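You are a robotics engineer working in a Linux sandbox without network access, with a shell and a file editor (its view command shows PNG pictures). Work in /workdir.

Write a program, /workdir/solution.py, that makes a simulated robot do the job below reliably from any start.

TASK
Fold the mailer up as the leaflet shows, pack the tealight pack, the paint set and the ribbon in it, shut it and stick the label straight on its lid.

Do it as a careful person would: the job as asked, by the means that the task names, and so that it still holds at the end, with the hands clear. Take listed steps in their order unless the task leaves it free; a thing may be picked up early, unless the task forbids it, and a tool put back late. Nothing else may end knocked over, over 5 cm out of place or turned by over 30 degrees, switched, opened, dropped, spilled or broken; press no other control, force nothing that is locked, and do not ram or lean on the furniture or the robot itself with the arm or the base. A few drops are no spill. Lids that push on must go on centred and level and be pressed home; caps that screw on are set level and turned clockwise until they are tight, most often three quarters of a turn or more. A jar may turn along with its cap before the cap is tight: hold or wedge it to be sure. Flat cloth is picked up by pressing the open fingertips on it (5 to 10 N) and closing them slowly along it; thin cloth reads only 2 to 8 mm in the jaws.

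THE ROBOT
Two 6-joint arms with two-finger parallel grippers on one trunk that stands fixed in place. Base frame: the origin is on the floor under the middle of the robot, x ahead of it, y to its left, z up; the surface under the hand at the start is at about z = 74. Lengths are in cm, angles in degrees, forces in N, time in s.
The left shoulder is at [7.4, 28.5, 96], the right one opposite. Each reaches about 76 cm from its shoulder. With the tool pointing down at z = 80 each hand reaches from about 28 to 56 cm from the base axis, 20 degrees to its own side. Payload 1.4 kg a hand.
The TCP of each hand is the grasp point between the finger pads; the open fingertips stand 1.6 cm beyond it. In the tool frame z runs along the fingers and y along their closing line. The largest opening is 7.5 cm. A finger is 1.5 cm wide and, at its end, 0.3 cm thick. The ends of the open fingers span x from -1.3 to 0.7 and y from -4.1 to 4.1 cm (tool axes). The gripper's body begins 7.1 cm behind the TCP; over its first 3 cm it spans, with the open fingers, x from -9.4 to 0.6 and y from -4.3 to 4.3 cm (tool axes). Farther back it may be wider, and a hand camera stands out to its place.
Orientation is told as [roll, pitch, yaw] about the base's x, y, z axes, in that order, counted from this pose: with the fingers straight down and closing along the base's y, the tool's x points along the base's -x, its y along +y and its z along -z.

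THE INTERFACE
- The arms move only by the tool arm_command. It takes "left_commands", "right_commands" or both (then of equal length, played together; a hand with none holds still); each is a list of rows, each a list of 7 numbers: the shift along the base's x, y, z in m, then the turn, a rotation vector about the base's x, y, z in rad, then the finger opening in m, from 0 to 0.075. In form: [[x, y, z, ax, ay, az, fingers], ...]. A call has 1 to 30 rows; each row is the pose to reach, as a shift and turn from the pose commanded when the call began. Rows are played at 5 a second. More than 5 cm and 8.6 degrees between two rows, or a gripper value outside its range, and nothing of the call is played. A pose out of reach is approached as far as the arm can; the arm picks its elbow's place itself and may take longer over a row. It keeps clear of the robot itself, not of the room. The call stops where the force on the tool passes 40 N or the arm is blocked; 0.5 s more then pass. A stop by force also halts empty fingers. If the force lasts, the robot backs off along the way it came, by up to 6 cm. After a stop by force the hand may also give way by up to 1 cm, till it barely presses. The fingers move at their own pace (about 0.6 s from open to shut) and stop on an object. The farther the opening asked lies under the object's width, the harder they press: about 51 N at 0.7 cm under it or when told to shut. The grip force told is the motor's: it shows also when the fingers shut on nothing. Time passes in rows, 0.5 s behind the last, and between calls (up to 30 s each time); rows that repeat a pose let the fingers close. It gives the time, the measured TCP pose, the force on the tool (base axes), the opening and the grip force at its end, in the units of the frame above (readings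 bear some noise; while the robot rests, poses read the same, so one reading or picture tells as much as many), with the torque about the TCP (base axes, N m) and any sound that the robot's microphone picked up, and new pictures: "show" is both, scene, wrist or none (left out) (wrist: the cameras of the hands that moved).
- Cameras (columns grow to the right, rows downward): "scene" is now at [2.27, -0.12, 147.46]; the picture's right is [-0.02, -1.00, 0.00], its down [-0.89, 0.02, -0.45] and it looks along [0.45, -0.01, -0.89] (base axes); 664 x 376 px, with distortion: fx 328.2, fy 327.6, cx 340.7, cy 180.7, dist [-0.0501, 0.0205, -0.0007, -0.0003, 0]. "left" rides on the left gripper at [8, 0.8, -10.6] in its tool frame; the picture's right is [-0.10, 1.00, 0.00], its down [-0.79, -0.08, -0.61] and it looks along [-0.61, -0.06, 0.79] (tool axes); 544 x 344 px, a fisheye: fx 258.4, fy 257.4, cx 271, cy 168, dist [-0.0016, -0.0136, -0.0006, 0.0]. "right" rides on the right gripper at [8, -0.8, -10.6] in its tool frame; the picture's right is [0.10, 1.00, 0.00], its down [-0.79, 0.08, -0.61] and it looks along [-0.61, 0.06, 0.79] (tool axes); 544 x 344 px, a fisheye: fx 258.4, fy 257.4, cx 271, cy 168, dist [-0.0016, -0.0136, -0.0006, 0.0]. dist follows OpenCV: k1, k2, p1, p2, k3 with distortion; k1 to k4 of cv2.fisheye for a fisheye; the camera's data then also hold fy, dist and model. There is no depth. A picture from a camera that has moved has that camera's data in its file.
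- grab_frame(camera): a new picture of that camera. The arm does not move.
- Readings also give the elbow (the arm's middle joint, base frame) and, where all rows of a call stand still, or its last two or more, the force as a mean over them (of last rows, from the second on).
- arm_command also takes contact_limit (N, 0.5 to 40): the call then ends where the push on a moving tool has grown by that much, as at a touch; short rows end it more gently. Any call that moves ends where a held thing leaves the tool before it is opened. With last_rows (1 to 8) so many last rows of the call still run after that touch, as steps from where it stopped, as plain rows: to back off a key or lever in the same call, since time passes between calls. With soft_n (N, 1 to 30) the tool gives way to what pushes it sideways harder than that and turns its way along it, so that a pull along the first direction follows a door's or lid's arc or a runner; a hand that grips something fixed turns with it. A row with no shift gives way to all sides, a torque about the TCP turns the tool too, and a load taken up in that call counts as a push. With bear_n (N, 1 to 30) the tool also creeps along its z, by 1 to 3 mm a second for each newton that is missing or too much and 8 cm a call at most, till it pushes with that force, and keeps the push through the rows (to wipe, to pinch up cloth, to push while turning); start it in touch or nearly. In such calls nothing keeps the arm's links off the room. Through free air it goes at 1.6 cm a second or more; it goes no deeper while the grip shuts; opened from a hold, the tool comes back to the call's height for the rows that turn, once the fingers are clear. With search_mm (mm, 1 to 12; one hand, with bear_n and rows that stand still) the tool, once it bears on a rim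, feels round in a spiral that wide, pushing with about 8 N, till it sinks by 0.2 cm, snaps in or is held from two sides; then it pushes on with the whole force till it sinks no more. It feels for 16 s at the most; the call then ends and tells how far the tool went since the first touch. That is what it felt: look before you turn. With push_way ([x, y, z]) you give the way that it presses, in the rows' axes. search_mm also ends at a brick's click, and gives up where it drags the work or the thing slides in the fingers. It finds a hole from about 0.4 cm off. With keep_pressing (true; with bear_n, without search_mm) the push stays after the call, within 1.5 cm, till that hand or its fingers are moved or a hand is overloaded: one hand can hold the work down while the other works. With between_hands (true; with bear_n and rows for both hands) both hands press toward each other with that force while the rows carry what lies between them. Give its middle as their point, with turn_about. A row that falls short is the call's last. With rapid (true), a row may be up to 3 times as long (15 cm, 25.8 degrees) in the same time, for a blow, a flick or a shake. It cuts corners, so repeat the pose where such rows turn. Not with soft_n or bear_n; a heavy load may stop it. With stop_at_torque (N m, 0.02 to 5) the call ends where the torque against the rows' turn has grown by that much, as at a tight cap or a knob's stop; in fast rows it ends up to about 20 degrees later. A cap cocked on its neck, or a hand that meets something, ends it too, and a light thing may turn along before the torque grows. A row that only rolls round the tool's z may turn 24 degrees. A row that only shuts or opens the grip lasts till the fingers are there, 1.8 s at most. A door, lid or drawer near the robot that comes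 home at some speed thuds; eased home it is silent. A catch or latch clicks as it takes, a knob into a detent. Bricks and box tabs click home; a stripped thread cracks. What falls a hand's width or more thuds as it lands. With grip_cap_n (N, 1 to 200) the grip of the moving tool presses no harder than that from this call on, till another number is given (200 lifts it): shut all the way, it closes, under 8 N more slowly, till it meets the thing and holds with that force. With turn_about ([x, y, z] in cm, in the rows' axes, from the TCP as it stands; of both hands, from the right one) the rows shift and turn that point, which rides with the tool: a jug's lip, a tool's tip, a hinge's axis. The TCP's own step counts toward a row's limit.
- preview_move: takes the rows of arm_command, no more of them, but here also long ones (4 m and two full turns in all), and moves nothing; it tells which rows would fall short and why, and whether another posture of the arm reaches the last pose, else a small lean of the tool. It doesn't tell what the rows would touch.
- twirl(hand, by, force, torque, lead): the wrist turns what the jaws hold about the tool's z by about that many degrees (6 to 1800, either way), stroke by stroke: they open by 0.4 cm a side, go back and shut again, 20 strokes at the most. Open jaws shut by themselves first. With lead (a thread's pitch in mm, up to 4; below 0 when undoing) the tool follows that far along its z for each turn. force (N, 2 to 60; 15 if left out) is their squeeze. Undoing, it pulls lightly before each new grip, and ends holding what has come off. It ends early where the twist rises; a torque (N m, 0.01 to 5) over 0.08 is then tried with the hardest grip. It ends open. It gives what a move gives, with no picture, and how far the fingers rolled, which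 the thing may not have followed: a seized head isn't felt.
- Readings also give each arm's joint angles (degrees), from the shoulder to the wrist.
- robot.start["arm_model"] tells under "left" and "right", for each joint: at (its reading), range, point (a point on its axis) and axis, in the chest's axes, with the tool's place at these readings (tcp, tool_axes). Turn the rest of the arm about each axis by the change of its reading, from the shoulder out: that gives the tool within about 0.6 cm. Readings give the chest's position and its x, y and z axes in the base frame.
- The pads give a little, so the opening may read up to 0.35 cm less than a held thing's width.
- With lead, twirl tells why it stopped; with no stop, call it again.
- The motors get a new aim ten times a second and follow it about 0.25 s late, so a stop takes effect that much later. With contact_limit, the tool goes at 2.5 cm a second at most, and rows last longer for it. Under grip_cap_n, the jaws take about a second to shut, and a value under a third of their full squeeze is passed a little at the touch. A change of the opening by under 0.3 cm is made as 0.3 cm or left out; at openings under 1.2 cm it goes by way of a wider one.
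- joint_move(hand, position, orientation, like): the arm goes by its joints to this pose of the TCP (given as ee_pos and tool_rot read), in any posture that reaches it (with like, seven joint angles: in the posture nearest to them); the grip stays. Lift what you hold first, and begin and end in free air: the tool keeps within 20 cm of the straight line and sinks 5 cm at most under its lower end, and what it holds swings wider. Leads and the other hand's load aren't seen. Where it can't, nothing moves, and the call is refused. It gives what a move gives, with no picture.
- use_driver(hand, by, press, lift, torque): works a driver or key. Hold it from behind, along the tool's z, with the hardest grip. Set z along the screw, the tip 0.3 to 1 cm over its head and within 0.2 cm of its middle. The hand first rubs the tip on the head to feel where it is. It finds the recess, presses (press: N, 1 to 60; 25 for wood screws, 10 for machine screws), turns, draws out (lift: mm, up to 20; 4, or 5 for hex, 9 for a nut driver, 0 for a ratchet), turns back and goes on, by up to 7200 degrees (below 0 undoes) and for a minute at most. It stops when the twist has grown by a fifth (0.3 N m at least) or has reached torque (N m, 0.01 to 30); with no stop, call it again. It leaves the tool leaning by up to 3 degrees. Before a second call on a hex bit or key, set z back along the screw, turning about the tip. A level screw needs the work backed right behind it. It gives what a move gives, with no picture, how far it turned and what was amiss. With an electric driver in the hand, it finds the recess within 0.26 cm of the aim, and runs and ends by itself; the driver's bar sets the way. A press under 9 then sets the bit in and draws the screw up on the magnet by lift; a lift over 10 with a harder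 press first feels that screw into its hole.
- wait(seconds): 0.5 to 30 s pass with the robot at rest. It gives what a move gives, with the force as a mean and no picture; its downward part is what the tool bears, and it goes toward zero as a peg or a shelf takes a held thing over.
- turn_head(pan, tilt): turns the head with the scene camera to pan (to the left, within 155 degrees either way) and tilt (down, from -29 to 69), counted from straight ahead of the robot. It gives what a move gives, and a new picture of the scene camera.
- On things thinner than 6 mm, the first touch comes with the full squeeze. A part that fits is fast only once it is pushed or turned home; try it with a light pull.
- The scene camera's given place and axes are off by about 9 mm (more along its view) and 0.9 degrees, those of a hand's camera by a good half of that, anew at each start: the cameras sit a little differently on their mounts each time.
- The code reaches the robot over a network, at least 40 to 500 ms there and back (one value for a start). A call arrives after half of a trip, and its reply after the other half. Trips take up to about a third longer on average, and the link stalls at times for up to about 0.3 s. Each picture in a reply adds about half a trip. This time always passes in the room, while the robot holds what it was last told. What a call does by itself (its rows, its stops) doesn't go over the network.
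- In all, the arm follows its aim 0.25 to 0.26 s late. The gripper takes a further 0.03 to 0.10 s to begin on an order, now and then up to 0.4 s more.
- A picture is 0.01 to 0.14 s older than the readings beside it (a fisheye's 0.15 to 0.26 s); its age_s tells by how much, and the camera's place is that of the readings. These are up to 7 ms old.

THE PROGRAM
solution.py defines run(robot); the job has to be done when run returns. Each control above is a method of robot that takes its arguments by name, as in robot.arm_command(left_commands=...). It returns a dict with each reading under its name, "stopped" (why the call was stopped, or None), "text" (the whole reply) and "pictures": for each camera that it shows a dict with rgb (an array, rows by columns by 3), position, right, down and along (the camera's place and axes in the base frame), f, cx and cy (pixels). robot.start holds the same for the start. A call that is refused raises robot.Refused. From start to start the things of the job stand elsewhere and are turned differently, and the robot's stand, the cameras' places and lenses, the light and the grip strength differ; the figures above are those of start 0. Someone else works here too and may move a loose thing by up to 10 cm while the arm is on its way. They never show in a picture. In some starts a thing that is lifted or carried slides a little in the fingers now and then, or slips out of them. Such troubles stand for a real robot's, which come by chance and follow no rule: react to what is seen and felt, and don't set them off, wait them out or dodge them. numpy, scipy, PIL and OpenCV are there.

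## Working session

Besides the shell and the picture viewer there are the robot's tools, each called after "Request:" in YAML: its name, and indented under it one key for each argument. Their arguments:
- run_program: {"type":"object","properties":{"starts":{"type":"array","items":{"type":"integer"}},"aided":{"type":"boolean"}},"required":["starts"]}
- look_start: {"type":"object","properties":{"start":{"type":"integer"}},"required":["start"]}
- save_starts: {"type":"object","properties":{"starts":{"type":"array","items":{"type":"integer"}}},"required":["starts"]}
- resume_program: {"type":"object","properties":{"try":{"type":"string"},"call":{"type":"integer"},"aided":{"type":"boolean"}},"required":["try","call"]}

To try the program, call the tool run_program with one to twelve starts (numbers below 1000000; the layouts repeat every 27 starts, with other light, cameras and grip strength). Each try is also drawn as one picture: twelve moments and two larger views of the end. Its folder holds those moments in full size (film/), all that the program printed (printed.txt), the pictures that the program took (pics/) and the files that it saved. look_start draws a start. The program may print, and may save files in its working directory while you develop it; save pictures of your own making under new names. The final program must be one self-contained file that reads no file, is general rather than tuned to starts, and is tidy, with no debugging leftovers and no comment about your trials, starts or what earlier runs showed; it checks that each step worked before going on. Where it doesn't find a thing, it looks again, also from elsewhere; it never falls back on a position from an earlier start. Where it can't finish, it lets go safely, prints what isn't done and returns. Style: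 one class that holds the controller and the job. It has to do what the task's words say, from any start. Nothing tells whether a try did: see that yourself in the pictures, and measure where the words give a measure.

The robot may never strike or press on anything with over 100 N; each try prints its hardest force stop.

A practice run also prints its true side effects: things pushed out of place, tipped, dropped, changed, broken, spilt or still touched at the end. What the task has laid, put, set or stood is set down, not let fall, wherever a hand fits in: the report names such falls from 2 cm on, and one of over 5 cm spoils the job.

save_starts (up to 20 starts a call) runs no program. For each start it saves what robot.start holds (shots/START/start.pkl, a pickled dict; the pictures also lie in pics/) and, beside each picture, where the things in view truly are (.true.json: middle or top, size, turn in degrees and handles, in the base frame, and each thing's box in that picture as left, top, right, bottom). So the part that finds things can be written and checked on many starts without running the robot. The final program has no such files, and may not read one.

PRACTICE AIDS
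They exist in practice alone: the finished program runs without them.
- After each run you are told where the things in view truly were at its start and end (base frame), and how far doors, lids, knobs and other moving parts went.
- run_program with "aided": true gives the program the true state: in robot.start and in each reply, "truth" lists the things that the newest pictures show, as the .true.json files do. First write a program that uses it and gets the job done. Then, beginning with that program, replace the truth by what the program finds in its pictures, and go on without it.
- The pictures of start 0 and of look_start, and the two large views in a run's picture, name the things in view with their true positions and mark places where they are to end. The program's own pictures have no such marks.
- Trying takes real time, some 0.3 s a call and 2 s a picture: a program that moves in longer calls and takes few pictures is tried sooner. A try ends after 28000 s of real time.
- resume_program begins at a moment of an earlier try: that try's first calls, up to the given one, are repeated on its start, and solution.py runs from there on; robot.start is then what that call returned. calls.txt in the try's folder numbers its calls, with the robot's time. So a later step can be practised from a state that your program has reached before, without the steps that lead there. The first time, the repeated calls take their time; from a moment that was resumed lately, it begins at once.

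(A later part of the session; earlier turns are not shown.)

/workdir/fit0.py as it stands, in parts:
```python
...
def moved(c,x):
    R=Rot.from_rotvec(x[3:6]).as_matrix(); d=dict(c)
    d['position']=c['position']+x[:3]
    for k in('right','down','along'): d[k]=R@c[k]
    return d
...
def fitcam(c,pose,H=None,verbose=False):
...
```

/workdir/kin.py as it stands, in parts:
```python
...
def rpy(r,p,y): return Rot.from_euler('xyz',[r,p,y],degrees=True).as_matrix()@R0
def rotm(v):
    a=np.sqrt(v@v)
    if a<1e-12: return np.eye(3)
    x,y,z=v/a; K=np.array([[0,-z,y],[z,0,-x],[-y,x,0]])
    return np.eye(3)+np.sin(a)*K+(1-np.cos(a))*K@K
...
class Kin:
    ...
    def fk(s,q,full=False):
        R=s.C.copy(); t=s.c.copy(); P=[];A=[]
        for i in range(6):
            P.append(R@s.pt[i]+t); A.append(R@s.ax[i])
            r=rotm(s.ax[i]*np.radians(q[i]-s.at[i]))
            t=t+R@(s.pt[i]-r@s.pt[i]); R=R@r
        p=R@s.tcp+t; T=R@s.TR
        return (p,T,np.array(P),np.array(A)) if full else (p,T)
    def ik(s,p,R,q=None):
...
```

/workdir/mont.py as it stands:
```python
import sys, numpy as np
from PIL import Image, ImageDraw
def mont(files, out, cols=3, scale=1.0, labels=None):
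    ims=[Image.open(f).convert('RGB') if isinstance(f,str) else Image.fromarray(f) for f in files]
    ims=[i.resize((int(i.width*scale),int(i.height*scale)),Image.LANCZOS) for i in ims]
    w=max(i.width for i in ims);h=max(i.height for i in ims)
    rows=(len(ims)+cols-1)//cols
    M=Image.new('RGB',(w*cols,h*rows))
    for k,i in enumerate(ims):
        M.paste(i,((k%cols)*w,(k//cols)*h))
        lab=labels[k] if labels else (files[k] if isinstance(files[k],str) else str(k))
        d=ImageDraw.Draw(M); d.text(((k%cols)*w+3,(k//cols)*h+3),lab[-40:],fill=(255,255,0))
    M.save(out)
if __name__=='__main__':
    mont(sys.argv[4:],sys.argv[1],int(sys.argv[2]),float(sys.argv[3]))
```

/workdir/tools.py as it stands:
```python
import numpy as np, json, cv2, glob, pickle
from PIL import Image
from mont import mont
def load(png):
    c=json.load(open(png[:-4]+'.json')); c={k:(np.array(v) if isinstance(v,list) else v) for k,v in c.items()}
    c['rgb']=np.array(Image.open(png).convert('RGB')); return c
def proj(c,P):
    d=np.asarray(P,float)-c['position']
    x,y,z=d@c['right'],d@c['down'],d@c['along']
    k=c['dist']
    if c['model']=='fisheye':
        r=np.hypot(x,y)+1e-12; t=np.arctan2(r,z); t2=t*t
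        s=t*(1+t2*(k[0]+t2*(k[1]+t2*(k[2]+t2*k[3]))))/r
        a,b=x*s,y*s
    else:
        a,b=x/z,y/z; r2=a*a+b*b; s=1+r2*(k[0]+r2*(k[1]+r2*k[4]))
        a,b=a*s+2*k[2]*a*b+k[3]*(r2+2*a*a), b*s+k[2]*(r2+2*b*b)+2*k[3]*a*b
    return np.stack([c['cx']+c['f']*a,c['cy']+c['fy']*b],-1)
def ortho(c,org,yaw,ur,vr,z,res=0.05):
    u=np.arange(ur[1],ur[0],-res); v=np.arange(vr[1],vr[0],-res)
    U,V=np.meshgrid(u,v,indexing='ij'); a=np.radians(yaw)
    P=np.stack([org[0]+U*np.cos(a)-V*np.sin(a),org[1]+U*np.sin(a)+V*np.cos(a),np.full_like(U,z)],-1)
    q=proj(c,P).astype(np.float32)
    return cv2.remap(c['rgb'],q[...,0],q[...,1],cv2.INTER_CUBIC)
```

```bash
cd /workdir; cat > cal1.py <<'EOF'
from fit0 import *
from kin import *
import sys
np.set_printoptions(suppress=True,linewidth=170,precision=2)
def truepose(truth):
    T={t['name']:t for t in truth}; c=np.array(T['mailer']['centre'][:2]); num=den=0
    a0=np.radians(T['mailer']['yaw']+90)
    for n,t in T.items():
        if 'wall' in n and 'pivot' in t:
            for k in('centre','pivot'):
                d=np.array(t[k][:2])-c; e=(np.arctan2(d[1],d[0])-a0+np.pi/4)%(np.pi/2)-np.pi/4
                num+=e*(d@d); den+=d@d
    return np.array([*c,np.degrees(a0+num/den)])
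if __name__=='__main__':
  for run in sys.argv[1:]:
    st,D=pickle.load(open(run+'/cal.pkl','rb')); pose=truepose(st['truth']); print(run,pose)
    out=[]
    for h,o in D:
        c=o['pictures'][h]
        try: x,r,ok,obs=fitcam(c,pose)
        except Exception as e: print('fail'); continue
        c={k:v for k,v in c.items() if k!='rgb'}
        out.append(dict(h=h,c=c,x=x,obs=obs,r=r,o={k:v for k,v in o.items() if k not in('pictures','truth')}))
        if h!='scene' and run.endswith('0'):
            p=np.array(o[h+'_ee_pos']); Rr=Rot.from_rotvec(x[3:]).as_matrix(); tcp=c['position']+x[:3]+Rr@(p-c['position'])
            print(h[0],ok.sum(),'%.2f'%np.median(abs(r)),'tcp err',tcp-p,'rot',np.degrees(x[3:]),'cmd err',p-o['cmd'][0],np.round(np.array(o[h+'_joint angles'])[J]))
    pickle.dump(({k:v for k,v in st.items() if k!='pictures'},pose,out),open(run+'/obs.pkl','wb'))
EOF
time python3 cal1.py runs/005_start0 runs/005_start5 runs/005_start7
```

```text
runs/005_start0 [35.5   4.3   3.84]
l 155 0.50 tcp err [0.61 0.71 0.03] rot [ 3.37  2.85 -0.74] cmd err [-0.22  0.13  0.03] [ 35.  31. 106.  38. 123.  15.]
l 201 0.46 tcp err [ 0.48  0.65 -0.71] rot [ 2.9   1.79 -1.63] cmd err [ 0.06  0.   -0.19] [ 31.  12. 125.  20.  91.  10.]
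l 198 0.26 tcp err [ 0.89  0.58 -0.63] rot [ 3.57  1.65 -1.37] cmd err [ 0.11 -0.12 -0.06] [ 44.  -1. 132.  25. 104. -15.]
l 161 0.26 tcp err [ 0.91  1.03 -0.39] rot [ 2.36  1.63 -1.7 ] cmd err [-0.    0.04  0.13] [ 46.  36.  90.  65. 102.  23.]
l 183 0.74 tcp err [ 0.45  0.61 -0.62] rot [ 2.4   2.59 -1.96] cmd err [ 0.07 -0.04  0.35] [23. 52. 50. 73. 80. 23.]
l 193 0.47 tcp err [ 0.38  0.39 -0.43] rot [ 1.95  2.08 -1.66] cmd err [-0.15  0.17 -0.64] [21. 31. 88. 55. 81.  4.]
l 198 0.50 tcp err [ 0.91  0.3  -0.6 ] rot [ 2.73  2.89 -1.63] cmd err [-0.15  0.06  0.35] [ 32.  43.  67.  60. 105. -42.]
l 150 0.50 tcp err [ 0.58  1.31 -0.82] rot [ 3.05  2.23 -1.48] cmd err [-0.07  0.25 -0.56] [ 36.  41.  87.  39. 102.  40.]
l 155 0.51 tcp err [ 0.65  0.5  -0.15] rot [ 2.59  2.61 -0.86] cmd err [-0.15 -0.19  0.26] [ 32.  45.  76.  70. 105.  38.]
l 143 0.26 tcp err [ 1.17  1.11 -0.77] rot [ 3.99  1.23 -1.72] cmd err [ 0.03  0.19 -0.33] [ 59.  28. 108.  29. 110. -19.]
l 180 0.49 tcp err [ 0.78  0.11 -0.48] rot [ 1.58  1.69 -1.9 ] cmd err [-0.02  0.09  0.32] [ 28.  44.  70.  70.  75. -47.]
l 182 0.49 tcp err [ 0.53  0.32 -0.36] rot [ 1.2   1.54 -1.74] cmd err [-0.07 -0.13 -0.17] [ 19.  21. 103.  61.  80.   1.]
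l 180 0.52 tcp err [ 0.59  0.74 -0.53] rot [ 2.36  1.75 -1.46] cmd err [ 0.23 -0.28  0.42] [ 30.  26. 110.  34.  86.   2.]
l 196 0.49 tcp err [ 0.83  0.79 -0.38] rot [ 2.65  2.   -1.39] cmd err [ 0.26 -0.14 -0.15] [ 40.  13. 119.  46. 109.  -0.]
l 208 0.50 tcp err [ 0.89  1.42 -0.43] rot [ 3.02  1.99 -1.43] cmd err [0.02 0.12 0.18] [ 49.  34.  95.  55. 110.  58.]
l 217 0.48 tcp err [ 1.01  1.72 -0.7 ] rot [ 3.45  1.71 -1.6 ] cmd err [ 0.04  0.19 -0.42] [ 53.  34.  98.  43. 107.  47.]
l 175 0.48 tcp err [ 0.54  1.14 -0.87] rot [ 3.31  2.18 -1.27] cmd err [ 0.12  0.18 -0.28] [ 36.  17. 125.  13. 105.  42.]
l 145 0.62 tcp err [ 0.51  0.57 -0.97] rot [ 1.8   1.8  -1.97] cmd err [-0.17  0.18  0.38] [18. 44. 84. 34. 69. 31.]
l 139 0.50 tcp err [ 1.07  0.61 -0.51] rot [ 3.23  2.38 -1.59] cmd err [-0.25  0.08 -0.5 ] [ 45.  51.  77.  54. 115. -29.]
l 183 0.51 tcp err [ 0.64  0.68 -0.68] rot [ 3.16  1.53 -1.68] cmd err [-0.04  0.07 -0.28] [41. 29. 94. 51. 91.  3.]
r 198 0.49 tcp err [ 0.43  0.99 -0.45] rot [ 1.59 -0.6   2.5 ] cmd err [ 0.03 -0.23  0.3 ] [44. 32. 90. 54. 89. 10.]
r 157 0.50 tcp err [ 0.6   0.08 -0.38] rot [ 1.54 -1.43  3.2 ] cmd err [ 0.09 -0.11  0.43] [48. 45. 79. 36. 69. 41.]
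r 172 0.43 tcp err [ 0.34  0.21 -0.44] rot [ 1.61 -0.56  3.02] cmd err [-0.16  0.14 -0.46] [48. 35. 91. 46. 88. 63.]
r 178 0.46 tcp err [ 0.44  1.15 -0.3 ] rot [ 1.33 -0.86  2.57] cmd err [ 0.1  -0.07  0.14] [49. 36. 86. 49. 81.  2.]
r 198 0.41 tcp err [ 0.45  0.15 -0.27] rot [ 1.02 -0.21  2.87] cmd err [ 0.07  0.06 -0.33] [ 51.  30.  96.  39. 100.  59.]
r 146 0.50 tcp err [ 0.64  0.08 -0.16] rot [ 2.32 -2.26  3.91] cmd err [-0.17 -0.05  0.26] [39. 42. 83. 30. 65. 33.]
r 173 0.28 tcp err [ 0.74  0.73 -0.52] rot [0.99 0.55 2.85] cmd err [0.03 0.1  0.45] [ 45.  45.  64.  62. 111.  12.]
r 194 0.27 tcp err [ 0.34  0.49 -0.45] rot [ 2.36 -1.86  2.54] cmd err [-0.1  -0.11 -0.46] [32. 25. 98. 58. 67. 49.]
r 187 0.50 tcp err [ 0.78  0.65 -0.2 ] rot [ 1.63 -1.41  3.11] cmd err [-0.04 -0.09  0.32] [37. 50. 63. 53. 76.  6.]
r 193 0.47 tcp err [ 0.45  0.64 -0.65] rot [0.83 1.11 1.99] cmd err [-0.05 -0.03  0.34] [ 56.  44.  70.  67. 117.  38.]
r 162 0.49 tcp err [ 0.39  0.34 -0.53] rot [ 1.87 -0.5   2.85] cmd err [-0.11 -0.09 -0.46] [46. 38. 91. 49. 87. 53.]
r 192 0.26 tcp err [ 0.13  1.38 -0.37] rot [ 1.52 -0.94  2.63] cmd err [-0.   -0.06 -0.32] [ 48.  22. 111.  39.  85. -19.]
r 206 0.50 tcp err [ 0.21  0.12 -0.51] rot [ 2.84 -2.52  2.68] cmd err [0.07 0.09 0.32] [39. 37. 86. 46. 58. 53.]
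r 201 0.49 tcp err [ 0.47  0.3  -0.1 ] rot [ 1.01 -1.07  3.  ] cmd err [-0.02 -0.04 -0.3 ] [ 45.  19. 119.  23.  88.  55.]
r 167 0.50 tcp err [ 0.54  0.8  -0.78] rot [2.13 0.16 2.32] cmd err [-0.04  0.01  0.25] [52. 47. 65. 72. 93. 22.]
r 174 0.49 tcp err [ 0.62  0.11 -0.44] rot [ 1.49 -0.44  3.1 ] cmd err [-0.02  0.06  0.57] [56. 49. 65. 52. 93. 54.]
r 178 0.27 tcp err [ 0.11  1.31 -0.02] rot [-0.31 -0.5   2.99] cmd err [-0.1   0.15 -0.19] [ 55.  15. 135.   1. 116.  -8.]
r 214 0.52 tcp err [ 0.39  0.65 -0.2 ] rot [ 1.34 -0.98  2.69] cmd err [-0.03 -0.05  0.32] [32. 37. 80. 58. 89. 31.]
r 220 0.41 tcp err [0.4  0.45 0.23] rot [ 0.8  -2.78  3.13] cmd err [-0.03  0.07 -0.13] [ 26.   3. 130.  17.  71.  30.]
r 203 0.49 tcp err [ 0.1   1.39 -0.51] rot [ 1.2  -0.08  2.4 ] cmd err [-0.13 -0.07  0.16] [ 45.  29.  92.  55.  98. -26.]
runs/005_start5 [42.6  -3.6   4.43]
runs/005_start7 [ 33.3   -5.3  -13.64]
real	0m26.843s
user	0m26.622s
sys	0m0.316s
```

```bash
cd /workdir; cat > cal2.py <<'EOF'
from cal1 import *
def grav(k,q):
    p,T,P,A=k.fk(q,True)
    # point masses: upper arm, forearm, wrist, gripper
    pts=[(1,(P[1]+P[2])/2,1.2),(2,(P[2]+P[3])/2,1.0),(3,(P[3]+P[4])/2,0.45),(4,(P[4]+P[5])/2,0.4),(5,P[5]+T@[0,0,3],0.7)]
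    return np.array([sum(A[i]@np.cross((c-P[i])/100,[0,0,-9.81*m]) for j,c,m in pts if j>=i) for i in range(6)])
def campred(k,d,par,use):
    h=d['h']; q=np.array(d['o'][h+'_joint angles'])[J]; c=d['c']
    dq=par[:6].copy()
    if 'sag' in use: dq+=par[12:18]*d['g']
    if 'lash' in use: dq+=par[18:24]*np.tanh(d['g']/.05)
    if 'dir' in use: dq+=par[24:30]*d['dir']
    if 'gain' in use: dq+=par[30:36]*(q-[40,30,90,50,90,20])/60
    p0,T0=k.fk(q); p1,T1=k.fk(q+dq); R=T1@T0.T
    pos=p1+R@(c['position']-p0)+T1@par[6:9]; R=rotm(T1@np.radians(par[9:12]))@R
    if 'base' in use:
        B=rotm(np.radians(par[39:42])); sh=k.c+k.pt[0]; pos=sh+B@(pos-sh)+par[36:39]; R=B@R
    e=dict(c); e['position']=pos
    for a in('right','down','along'): e[a]=R@c[a]
    return e
if __name__=='__main__':
  for run in sys.argv[1:]:
    st,pose,out=pickle.load(open(run+'/obs.pkl','rb'))
    for h in('left','right'):
        k=Kin(st,h); DD=[d for d in out if d['h']==h]; prev=None
        for d in DD:
            q=np.array(d['o'][h+'_joint angles'])[J]; d['g']=grav(k,q); d['dir']=np.zeros(6) if prev is None else np.sign(q-prev); prev=q
            e=moved(d['c'],d['x']); d['e']=e; d['tl']=np.array(d['o'][h+'_ee_pos'])-d['c']['position']
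        DD=[d for d in DD if len(d['r'])>100 and np.median(abs(d['r']))<.8]
        for use in([],['sag'],['sag','lash'],['sag','dir'],['sag','gain'],['sag','base'],['sag','dir','gain','base','lash']):
            def errs(par):
                E=[]
                for d in DD:
                    e=campred(k,d,par,use); c=d['c']
                    M=lambda z:np.array([z['right'],z['down'],z['along']]).T
                    loc=M(c).T@d['tl']
                    E.append(np.r_[e['position']+M(e)@loc-d['e']['position']-M(d['e'])@loc,np.degrees(Rot.from_matrix(M(e)@M(d['e']).T).as_rotvec())])
                return np.array(E)
            sig=np.r_[[2]*6,[.4]*3,[.5]*3,[.5]*6,[.5]*6,[.5]*6,[1]*6,[.5]*3,[1]*3]
            f=lambda par:np.r_[(errs(par)/[.1,.1,.1,.3,.3,.3]).ravel(),par/sig]
            par=least_squares(f,np.zeros(42),loss='soft_l1').x
            print(run[-7:],h,use,len(DD),'rms',errs(par).std(0))
            if len(use) in(1,5): print('    dq',par[:6],'cam',par[6:12],'sag',par[12:18]); 
            if len(use)==5: print('    lash',par[18:24],'dir',par[24:30],'gain',par[30:36],'base',par[36:])
EOF
time python3 cal2.py runs/005_start0 runs/005_start5 runs/005_start7
```

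```text
_start0 left [] 20 rms [0.25 0.37 0.18 0.25 0.36 0.28]
_start0 left ['sag'] 20 rms [0.2  0.34 0.15 0.32 0.38 0.28]
    dq [-0.58  1.84 -1.04  3.11  0.58 -2.32] cam [-0.6   0.16  0.75 -0.21  0.23  0.04] sag [-0.   -0.06 -0.22  0.98 -0.57 -0.  ]
_start0 left ['sag', 'lash'] 20 rms [0.2  0.34 0.15 0.34 0.37 0.28]
_start0 left ['sag', 'dir'] 20 rms [0.15 0.27 0.16 0.32 0.42 0.35]
_start0 left ['sag', 'gain'] 20 rms [0.14 0.24 0.15 0.32 0.42 0.39]
_start0 left ['sag', 'base'] 20 rms [0.09 0.15 0.06 0.23 0.2  0.26]
_start0 left ['sag', 'dir', 'gain', 'base', 'lash'] 20 rms [0.08 0.11 0.06 0.22 0.18 0.26]
    dq [-0.09 -0.61  1.79  1.44 -0.39 -1.76] cam [-0.33  0.23  0.1  -0.16  0.    0.01] sag [ 0.    0.04 -0.08  0.7  -0.02  0.  ]
    lash [ 0.   -0.04  0.08  0.14  0.09  0.  ] dir [-0.13 -0.02  0.04 -0.04 -0.09 -0.05] gain [ 0.11  0.14 -0.17  0.44  0.19  0.23] base [ 1.46 -0.37 -0.17  0.91 -0.64  0.02]
_start0 right [] 20 rms [0.14 0.25 0.12 0.3  0.24 0.36]
_start0 right ['sag'] 20 rms [0.13 0.24 0.1  0.35 0.19 0.36]
    dq [ 0.09 -1.16  1.75 -2.72 -1.29 -2.6 ] cam [-0.66  0.09  0.12  0.13 -0.03 -0.13] sag [ 0.    0.08 -0.02 -0.05  0.22  0.  ]
_start0 right ['sag', 'lash'] 20 rms [0.13 0.24 0.1  0.35 0.18 0.36]
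_start0 right ['sag', 'dir'] 20 rms [0.12 0.2  0.1  0.39 0.17 0.33]
_start0 right ['sag', 'gain'] 20 rms [0.13 0.21 0.1  0.4  0.16 0.34]
_start0 right ['sag', 'base'] 20 rms [0.11 0.15 0.06 0.32 0.15 0.26]
_start0 right ['sag', 'dir', 'gain', 'base', 'lash'] 20 rms [0.1  0.1  0.06 0.31 0.14 0.23]
    dq [-0.44  0.19  0.04 -1.86 -2.27 -3.03] cam [-0.87 -0.09 -0.01 -0.04  0.09 -0.07] sag [-0.    0.    0.1  -0.17  0.01  0.  ]
    lash [0.   0.01 0.   0.02 0.06 0.  ] dir [-0.14 -0.11 -0.11 -0.04 -0.02  0.14] gain [-0.44  0.06 -0.36 -0.53 -0.03 -0.36] base [-0.65  0.24 -0.4  -0.5  -1.08 -0.11]
_start5 left [] 20 rms [0.45 0.29 0.55 0.66 1.18 0.24]
_start5 left ['sag'] 20 rms [0.39 0.27 0.55 0.6  1.01 0.23]
    dq [-0.5   0.5  -2.55  2.73  1.63  3.3 ] cam [ 0.56  0.31 -0.08 -0.22 -0.26 -0.19] sag [ 0.    0.08  0.    1.87 -0.16 -0.  ]
_start5 left ['sag', 'lash'] 20 rms [0.39 0.26 0.55 0.61 1.01 0.23]
_start5 left ['sag', 'dir'] 20 rms [0.4  0.2  0.56 0.61 1.07 0.22]
_start5 left ['sag', 'gain'] 20 rms [0.27 0.19 0.35 0.47 0.8  0.33]
_start5 left ['sag', 'base'] 20 rms [0.44 0.23 0.56 0.6  0.99 0.23]
_start5 left ['sag', 'dir', 'gain', 'base', 'lash'] 20 rms [0.36 0.18 0.31 0.44 0.75 0.23]
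    dq [-0.03 10.47 -4.1   2.65  1.85  3.78] cam [ 0.52  0.49 -0.39  0.16 -0.29 -0.24] sag [ 0.   -1.23  0.8   1.34 -0.02 -0.  ]
    lash [-0.    0.13 -0.12  0.07  0.16  0.  ] dir [-0.14 -0.06 -0.07 -0.15 -0.05  0.03] gain [-0.47  8.84  0.11  0.41  0.08 -0.09] base [ 0.78 -0.38 -0.76  0.18 -0.17  0.01]
_start5 right [] 20 rms [0.22 0.28 0.12 0.25 0.29 0.37]
_start5 right ['sag'] 20 rms [0.21 0.28 0.12 0.27 0.28 0.38]
    dq [ 0.99 -0.26 -0.41 -0.54  2.64 -2.47] cam [-0.66  0.34  1.   -0.33  0.   -0.19] sag [ 0.    0.    0.11  0.37 -0.16  0.  ]
_start5 right ['sag', 'lash'] 20 rms [0.21 0.28 0.12 0.27 0.28 0.38]
_start5 right ['sag', 'dir'] 20 rms [0.17 0.25 0.12 0.27 0.26 0.37]
_start5 right ['sag', 'gain'] 20 rms [0.13 0.2  0.12 0.26 0.28 0.52]
_start5 right ['sag', 'base'] 20 rms [0.08 0.23 0.05 0.33 0.22 0.35]
_start5 right ['sag', 'dir', 'gain', 'base', 'lash'] 20 rms [0.08 0.19 0.04 0.32 0.21 0.37]
    dq [ 0.34 -0.76  0.25 -0.21  1.65 -2.67] cam [-0.42  0.23  0.63 -0.18 -0.28 -0.18] sag [ 0.    0.04  0.06  0.05 -0.01 -0.  ]
    lash [ 0.   -0.04  0.02  0.07 -0.03 -0.  ] dir [-0.09 -0.02  0.03  0.02 -0.07 -0.1 ] gain [-0.46 -0.02 -0.02 -0.07  0.01  0.11] base [ 0.25  0.62 -0.44 -0.64 -0.67  0.08]
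_start7 left [] 20 rms [0.12 0.16 0.16 0.26 0.23 0.3 ]
_start7 left ['sag'] 20 rms [0.11 0.15 0.16 0.19 0.21 0.3 ]
    dq [ 0.6  -0.6   0.49 -0.44  2.49  3.09] cam [ 0.06 -0.62  0.25  0.02  0.06 -0.  ] sag [-0.    0.04  0.02  0.74 -0.02  0.  ]
_start7 left ['sag', 'lash'] 20 rms [0.11 0.16 0.15 0.19 0.21 0.3 ]
_start7 left ['sag', 'dir'] 20 rms [0.09 0.11 0.14 0.22 0.17 0.26]
_start7 left ['sag', 'gain'] 20 rms [0.09 0.13 0.16 0.2  0.18 0.31]
_start7 left ['sag', 'base'] 20 rms [0.08 0.12 0.04 0.18 0.12 0.25]
_start7 left ['sag', 'dir', 'gain', 'base', 'lash'] 20 rms [0.06 0.07 0.05 0.17 0.12 0.22]
    dq [ 0.53 -0.14  0.66 -0.37  1.58  3.23] cam [ 0.08 -0.43  0.02  0.28 -0.05 -0.01] sag [-0.   -0.01  0.04  0.3   0.02  0.  ]
    lash [ 0.   -0.01  0.04  0.11  0.06 -0.  ] dir [-0.13 -0.01  0.02 -0.07 -0.04 -0.06] gain [-0.1   0.15 -0.42 -0.31 -0.24  0.25] base [ 0.23 -0.13 -0.18  0.78 -0.99 -0.13]
_start7 right [] 20 rms [0.1  0.2  0.12 0.25 0.34 0.29]
_start7 right ['sag'] 20 rms [0.08 0.2  0.12 0.26 0.26 0.29]
    dq [-0.97  0.71 -1.11  0.8  -0.25  1.84] cam [-0.58  0.35 -0.11  0.66 -0.37  0.01] sag [-0.   -0.02  0.14  0.64  0.03  0.  ]
_start7 right ['sag', 'lash'] 20 rms [0.08 0.2  0.11 0.24 0.28 0.28]
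_start7 right ['sag', 'dir'] 20 rms [0.07 0.17 0.09 0.26 0.3  0.21]
_start7 right ['sag', 'gain'] 20 rms [0.09 0.16 0.12 0.25 0.27 0.26]
_start7 right ['sag', 'base'] 20 rms [0.09 0.16 0.08 0.27 0.26 0.24]
_start7 right ['sag', 'dir', 'gain', 'base', 'lash'] 20 rms [0.07 0.12 0.06 0.25 0.29 0.16]
    dq [-0.52  0.29 -0.21  0.7  -0.9   2.19] cam [-0.6   0.31 -0.35  0.49 -0.36  0.02] sag [ 0.   -0.01  0.07  0.07 -0.01 -0.  ]
    lash [-0.    0.02 -0.01  0.15  0.09  0.  ] dir [-0.15 -0.12 -0.08 -0.03  0.01  0.06] gain [-0.33  0.02 -0.25 -0.33  0.11 -0.12] base [ 0.32 -0.1  -0.21 -0.72 -0.45 -0.13]
real	2m32.608s
user	3m25.323s
sys	0m0.108s
```

```bash
cd /workdir; cat > cal3.py <<'EOF'
from cal2 import *
for run in sys.argv[1:]:
    st,pose,out=pickle.load(open(run+'/obs.pkl','rb'))
    for h in('left','right'):
        k=Kin(st,h); DD=[d for d in out if d['h']==h]; prev=None; E=[];S=[];G=[]
        for d in DD:
            q=k.ik(np.array(d['o'][h+'_ee_pos']),rpy(*d['o'][h+'_tool_rot']),np.array(d['o'][h+'_joint angles'])[J])[0]
            qc=k.ik(*d['o']['cmd'],q)[0]
            if prev is not None:
                pp,Rp=prev; p,R=d['o']['cmd']; rv=Rot.from_matrix(Rp@R.T).as_rotvec()
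                qb=k.ik(p+.1*(pp-p),rotm(.1*rv)@R,qc)[0]
                E.append(qc-q); S.append(np.sign(qc-qb)); G.append(grav(k,q))
            prev=d['o']['cmd']
        E=np.array(E);S=np.array(S);G=np.array(G)
        co=np.array([np.linalg.lstsq(np.c_[S[:,j],np.ones(len(S))],E[:,j],rcond=None)[0] for j in range(6)])
        print(run[-7:],h,'fric',co[:,0],'bias',co[:,1],'res',(E-S*co[:,0]-co[:,1]).std(0),'raw',E.std(0))
        print('     q vs pose',np.abs([k.fk(np.array(d['o'][h+'_joint angles'])[J])[0]-d['o'][h+'_ee_pos'] for d in DD]).max(0))
    if run.endswith('0'): print(np.c_[E,S][:12])
EOF
python3 cal3.py runs/005_start0 runs/005_start5 runs/005_start7
```

```text
_start0 left fric [0.11 0.71 0.42 0.2  0.31 0.18] bias [ 0.03  0.02 -0.21  0.06 -0.03 -0.  ] res [0.13 0.21 0.37 0.23 0.2  0.18] raw [0.17 0.73 0.53 0.3  0.37 0.25]
     q vs pose [0.05 0.06 0.03]
_start0 right fric [0.15 0.66 0.4  0.3  0.42 0.4 ] bias [-0.04  0.06 -0.07 -0.02 -0.02 -0.09] res [0.09 0.26 0.31 0.26 0.12 0.2 ] raw [0.17 0.71 0.5  0.4  0.43 0.44]
     q vs pose [0.06 0.05 0.04]
[[ 0.02  0.81 -0.3  -0.1  -0.43  0.34  1.    1.   -1.   -1.   -1.    1.  ]
 [-0.22 -0.58 -0.21  0.68  0.21  0.35 -1.   -1.    1.    1.    1.    1.  ]
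 [ 0.07  0.46 -0.41  0.34 -0.32 -0.29  1.    1.   -1.    1.   -1.   -1.  ]
 [ 0.18 -0.85  0.59 -0.17  0.45  0.36  1.   -1.    1.    1.    1.    1.  ]
 [-0.17  0.99 -1.14  0.66 -0.44 -0.57 -1.    1.   -1.    1.   -1.   -1.  ]
 [ 0.18  0.71 -0.06  0.07  0.55 -0.64  1.    1.   -1.    1.    1.   -1.  ]
 [-0.13 -0.75  0.06 -0.13 -0.38  0.49 -1.   -1.    1.   -1.   -1.    1.  ]
 [ 0.23  0.49 -0.26 -0.15  0.44 -0.33  1.    1.   -1.   -1.    1.   -1.  ]
 [ 0.15  0.92 -0.63  0.36  0.54  0.36  1.    1.   -1.    1.    1.    1.  ]
 [-0.29 -0.95  0.5  -0.41 -0.56  0.4  -1.   -1.    1.   -1.   -1.    1.  ]
 [-0.02 -0.71  0.18  0.02 -0.36 -0.75  1.   -1.    1.   -1.   -1.   -1.  ]
 [-0.25  0.23  0.72 -0.62 -0.63  0.54 -1.   -1.    1.   -1.   -1.    1.  ]]
_start5 left fric [0.21 0.7  0.19 0.24 0.3  0.26] bias [-0.   -0.06 -0.02 -0.06  0.09 -0.  ] res [0.07 0.34 0.51 0.34 0.17 0.18] raw [0.22 0.76 0.54 0.42 0.35 0.31]
     q vs pose [0.05 0.06 0.05]
_start5 right fric [0.16 0.8  0.54 0.33 0.37 0.33] bias [-0.06  0.02 -0.07 -0.14 -0.08  0.01] res [0.08 0.36 0.42 0.21 0.18 0.14] raw [0.18 0.87 0.69 0.4  0.42 0.35]
     q vs pose [0.07 0.07 0.07]
_start7 left fric [0.18 0.63 0.04 0.15 0.32 0.35] bias [ 0.1  -0.22  0.41 -0.17  0.04  0.02] res [0.09 0.34 0.58 0.35 0.15 0.13] raw [0.21 0.71 0.58 0.38 0.35 0.37]
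     q vs pose [0.04 0.07 0.06]
_start7 right fric [0.2  0.6  0.37 0.37 0.26 0.37] bias [ 0.03  0.13 -0.35  0.26  0.01  0.01] res [0.12 0.36 0.51 0.29 0.14 0.17] raw [0.23 0.7  0.63 0.45 0.29 0.4 ]
     q vs pose [0.06 0.04 0.05]
```

```bash
cd /workdir; cat > cal4.py <<'EOF'
from cal2 import *
for run in sys.argv[1:]:
    st,pose,out=pickle.load(open(run+'/obs.pkl','rb'))
    for h in('left','right'):
        k=Kin(st,h); DD=[d for d in out if d['h']==h]; E=[];Tq=[]
        for d in DD:
            o=d['o']; q=k.ik(np.array(o[h+'_ee_pos']),rpy(*o[h+'_tool_rot']),np.array(o[h+'_joint angles'])[J])[0]
            qc=k.ik(*o['cmd'],q)[0]; p,T,P,A=k.fk(q,True)
            F=np.array(o[h+'_mean force']); M=np.array(o[h+'_torque'])
            Tq.append(np.cross(A,(p-P)/100)@F+A@M); E.append(np.radians(qc-q))
        E=np.array(E);Tq=np.array(Tq); kp=(E*Tq).sum(0)/(E*E).sum(0)
        print(run[-7:],h,'kp',kp,'res',(Tq-E*kp).std(0),'raw',Tq.std(0))
print(o.keys())
EOF
python3 cal4.py runs/005_start0 runs/005_start5 runs/005_start7
```

```text
_start0 left kp [  9.25   9.1  -31.15  32.06  -1.55  -2.78] res [0.12 0.09 0.34 0.31 0.03 0.05] raw [0.12 0.15 0.46 0.35 0.03 0.05]
_start0 right kp [ -1.77   7.76 -41.93  21.28  -0.56  -0.74] res [0.15 0.15 0.31 0.33 0.07 0.04] raw [0.15 0.18 0.47 0.36 0.07 0.04]
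_start5 left kp [ -9.9    9.65 -28.62  32.21  -0.15  -4.35] res [0.16 0.23 0.46 0.42 0.05 0.06] raw [0.16 0.26 0.54 0.47 0.05 0.06]
_start5 right kp [ -6.47   9.35 -31.93  27.25  -2.74  -0.34] res [0.16 0.12 0.32 0.31 0.05 0.04] raw [0.16 0.18 0.49 0.4  0.05 0.04]
_start7 left kp [-1.93 10.54 -6.79  0.16 -2.53 -3.09] res [0.15 0.15 0.52 0.42 0.05 0.05] raw [0.15 0.22 0.52 0.42 0.05 0.06]
_start7 right kp [-24.27   4.65 -17.1   14.6    3.39  -1.52] res [0.12 0.13 0.41 0.31 0.06 0.03] raw [0.17 0.14 0.46 0.33 0.06 0.03]
dict_keys(['stopped', 'text', 'time_s', 'left_ee_pos', 'left_tool_rot', 'left_wrist_force', 'left_mean force', 'left_torque', 'left_grip_width', 'left_grip_force', 'left_joint angles', 'left_elbow', 'right_ee_pos', 'right_tool_rot', 'right_wrist_force', 'right_mean force', 'right_torque', 'right_grip_width', 'right_grip_force', 'right_joint angles', 'right_elbow', "right joints allow a turn about the tool's z of", 'chest position', 'chest axes', 'head pan, tilt', 'cmd'])
```

```bash
cd /workdir; python3 - <<'EOF'
from tools import *
from kin import *
ims=[]
for s,h in((0,'left'),(1,'left'),(2,'left'),(0,'right'),(1,'right'),(2,'right')):
    st=pickle.load(open(f'shots/{s}/start.pkl','rb')); c=st['pictures'][h]
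    p=np.array(st[h+'_ee_pos']); R=rpy(*st[h+'_tool_rot'])
    M=np.array([c['right'],c['down'],c['along']]).T
    print(h,R.T@(c['position']-p),np.round(R.T@M,3).tolist(),c['f'],c['cx'],c['cy'])
    im=cv2.resize(c['rgb'][120:200,160:380],None,fx=4,fy=4,interpolation=cv2.INTER_CUBIC)
    for y in(3.75,-3.75):
        for x in(.7,0,-.8,-1.3):
            for z in (1.6,0):
                q=proj(c,p+R@[x,y,z]); cv2.circle(im,(int((q[0]-160+.5)*4),int((q[1]-120+.5)*4)),2,(0,255,0) if z else (0,255,255),-1)
    ims.append(im)
mont(ims,'view/a.png',2,1)
EOF
```

```text
left [  7.97989979   0.74320174 -10.67135655] [[-0.097, -0.788, -0.608], [0.995, -0.077, -0.06], [0.0, -0.611, 0.791]] 258.4 271.0 168.0
left [  8.02991504   0.72304405 -10.66175745] [[-0.098, -0.787, -0.609], [0.995, -0.076, -0.061], [0.002, -0.612, 0.791]] 258.4 271.0 168.0
left [  7.91025194   0.75629849 -10.65354058] [[-0.098, -0.787, -0.609], [0.995, -0.077, -0.06], [-0.0, -0.612, 0.791]] 258.4 271.0 168.0
right [  7.86015211  -0.83210819 -10.63236591] [[0.096, -0.788, -0.609], [0.995, 0.077, 0.059], [0.001, -0.612, 0.791]] 258.4 271.0 168.0
right [  7.87598128  -0.87234489 -10.64143004] [[0.097, -0.788, -0.609], [0.995, 0.078, 0.058], [0.002, -0.611, 0.791]] 258.4 271.0 168.0
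right [  7.82473711  -0.74190893 -10.61985218] [[0.097, -0.787, -0.609], [0.995, 0.076, 0.06], [-0.001, -0.612, 0.791]] 258.4 271.0 168.0
```

View /workdir/view/a.png

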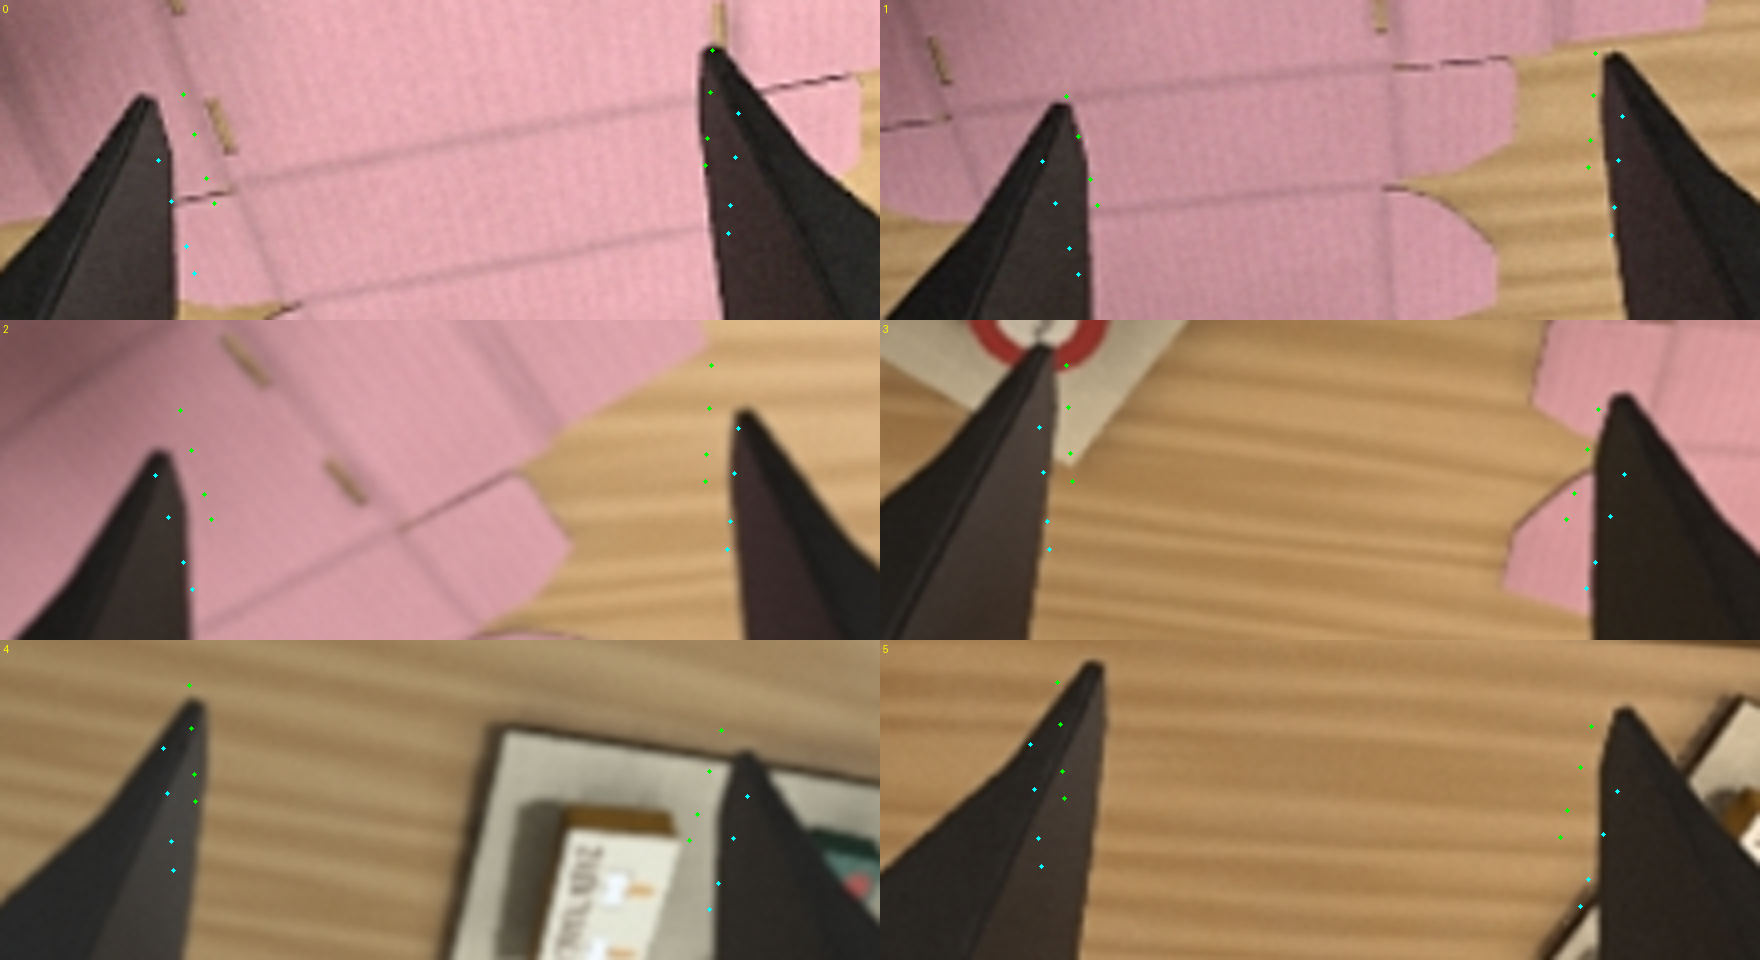

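```bash
cd /workdir; cat > tips.py <<'EOF'
from tools import *
from kin import *
from scipy.ndimage import map_coordinates
from scipy.optimize import least_squares
np.set_printoptions(suppress=True,linewidth=170,precision=2)
def tip(c,guess):
    g=cv2.GaussianBlur(c['rgb'].astype(np.float32).max(2),(0,0),0.6)
    x0,y0=int(guess[0])-28,int(guess[1])-28
    w=g[y0:y0+70,x0:x0+56]
    dark=np.percentile(w,12); 
    n,lab=cv2.connectedComponents((w<dark+45).astype(np.uint8))
    ids=lab[-1][lab[-1]>0]
    if not len(ids): return None
    ys,xs=np.nonzero(lab==np.bincount(ids).argmax()); top=ys.min()
    if top<4: return None
    x=xs[ys<=top+1].mean(); s=np.arange(-4,4.01,.1)
    pr=map_coordinates(w,[top+s,np.full_like(s,x)],order=1)
    if pr[0]-pr[-1]<50: return None
    y=top+s[np.argmax(pr<(pr[:10].mean()+pr[-10:].mean())/2)]
    s=np.arange(-5,5.01,.25); pr=map_coordinates(w,[np.full_like(s,y+1.5),x+s],order=1); wt=np.clip((min(pr[0],pr[-1])-pr)-10,0,None)
    return np.array([x0+x+(wt@s)/(wt.sum()+1e-9),y0+y])
if __name__=='__main__':
    D=[]
    for s in range(27):
        st=pickle.load(open(f'shots/{s}/start.pkl','rb'))
        for h in('left','right'):
            c=st['pictures'][h]; p=np.array(st[h+'_ee_pos']); R=rpy(*st[h+'_tool_rot'])
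            q=[proj(c,p+R@[.7,y,1.6]) for y in(3.9,-3.9)]; t=[tip(c,x) for x in q]
            if any(x is None for x in t): print(s,h,'none'); continue
            D.append((h,c,p,R,np.array(t)))
    E=np.array([(t-[proj(c,p+R@[.7,y,1.6]) for y in(3.9,-3.9)]).ravel() for h,c,p,R,t in D])
    for h in('left','right'):
        e=E[[d[0]==h for d in D]]; print(h,len(e),e.mean(0),e.std(0))
    print((E[:,1]-E[:,3]).std(),(E[:,0]-E[:,2]).std())
    f=lambda x:np.concatenate([(t-[proj(c,p+R@[x[0],y*x[1],1.6]) for y in(1,-1)]).ravel() for h,c,p,R,t in D])
    print(least_squares(f,[.7,3.9]).x)
EOF
python3 tips.py
```

```text
6 right none
7 right none
12 left none
14 right none
15 right none
25 right none
26 right none
left 26 [ 1.86  2.44 -0.01  2.47] [5.16 5.19 4.84 4.71]
right 21 [ 2.28 -0.93  0.01 -1.57] [5.78 6.48 9.91 8.13]
4.444486679431508 7.028139598975102
[0.65 3.97]
```

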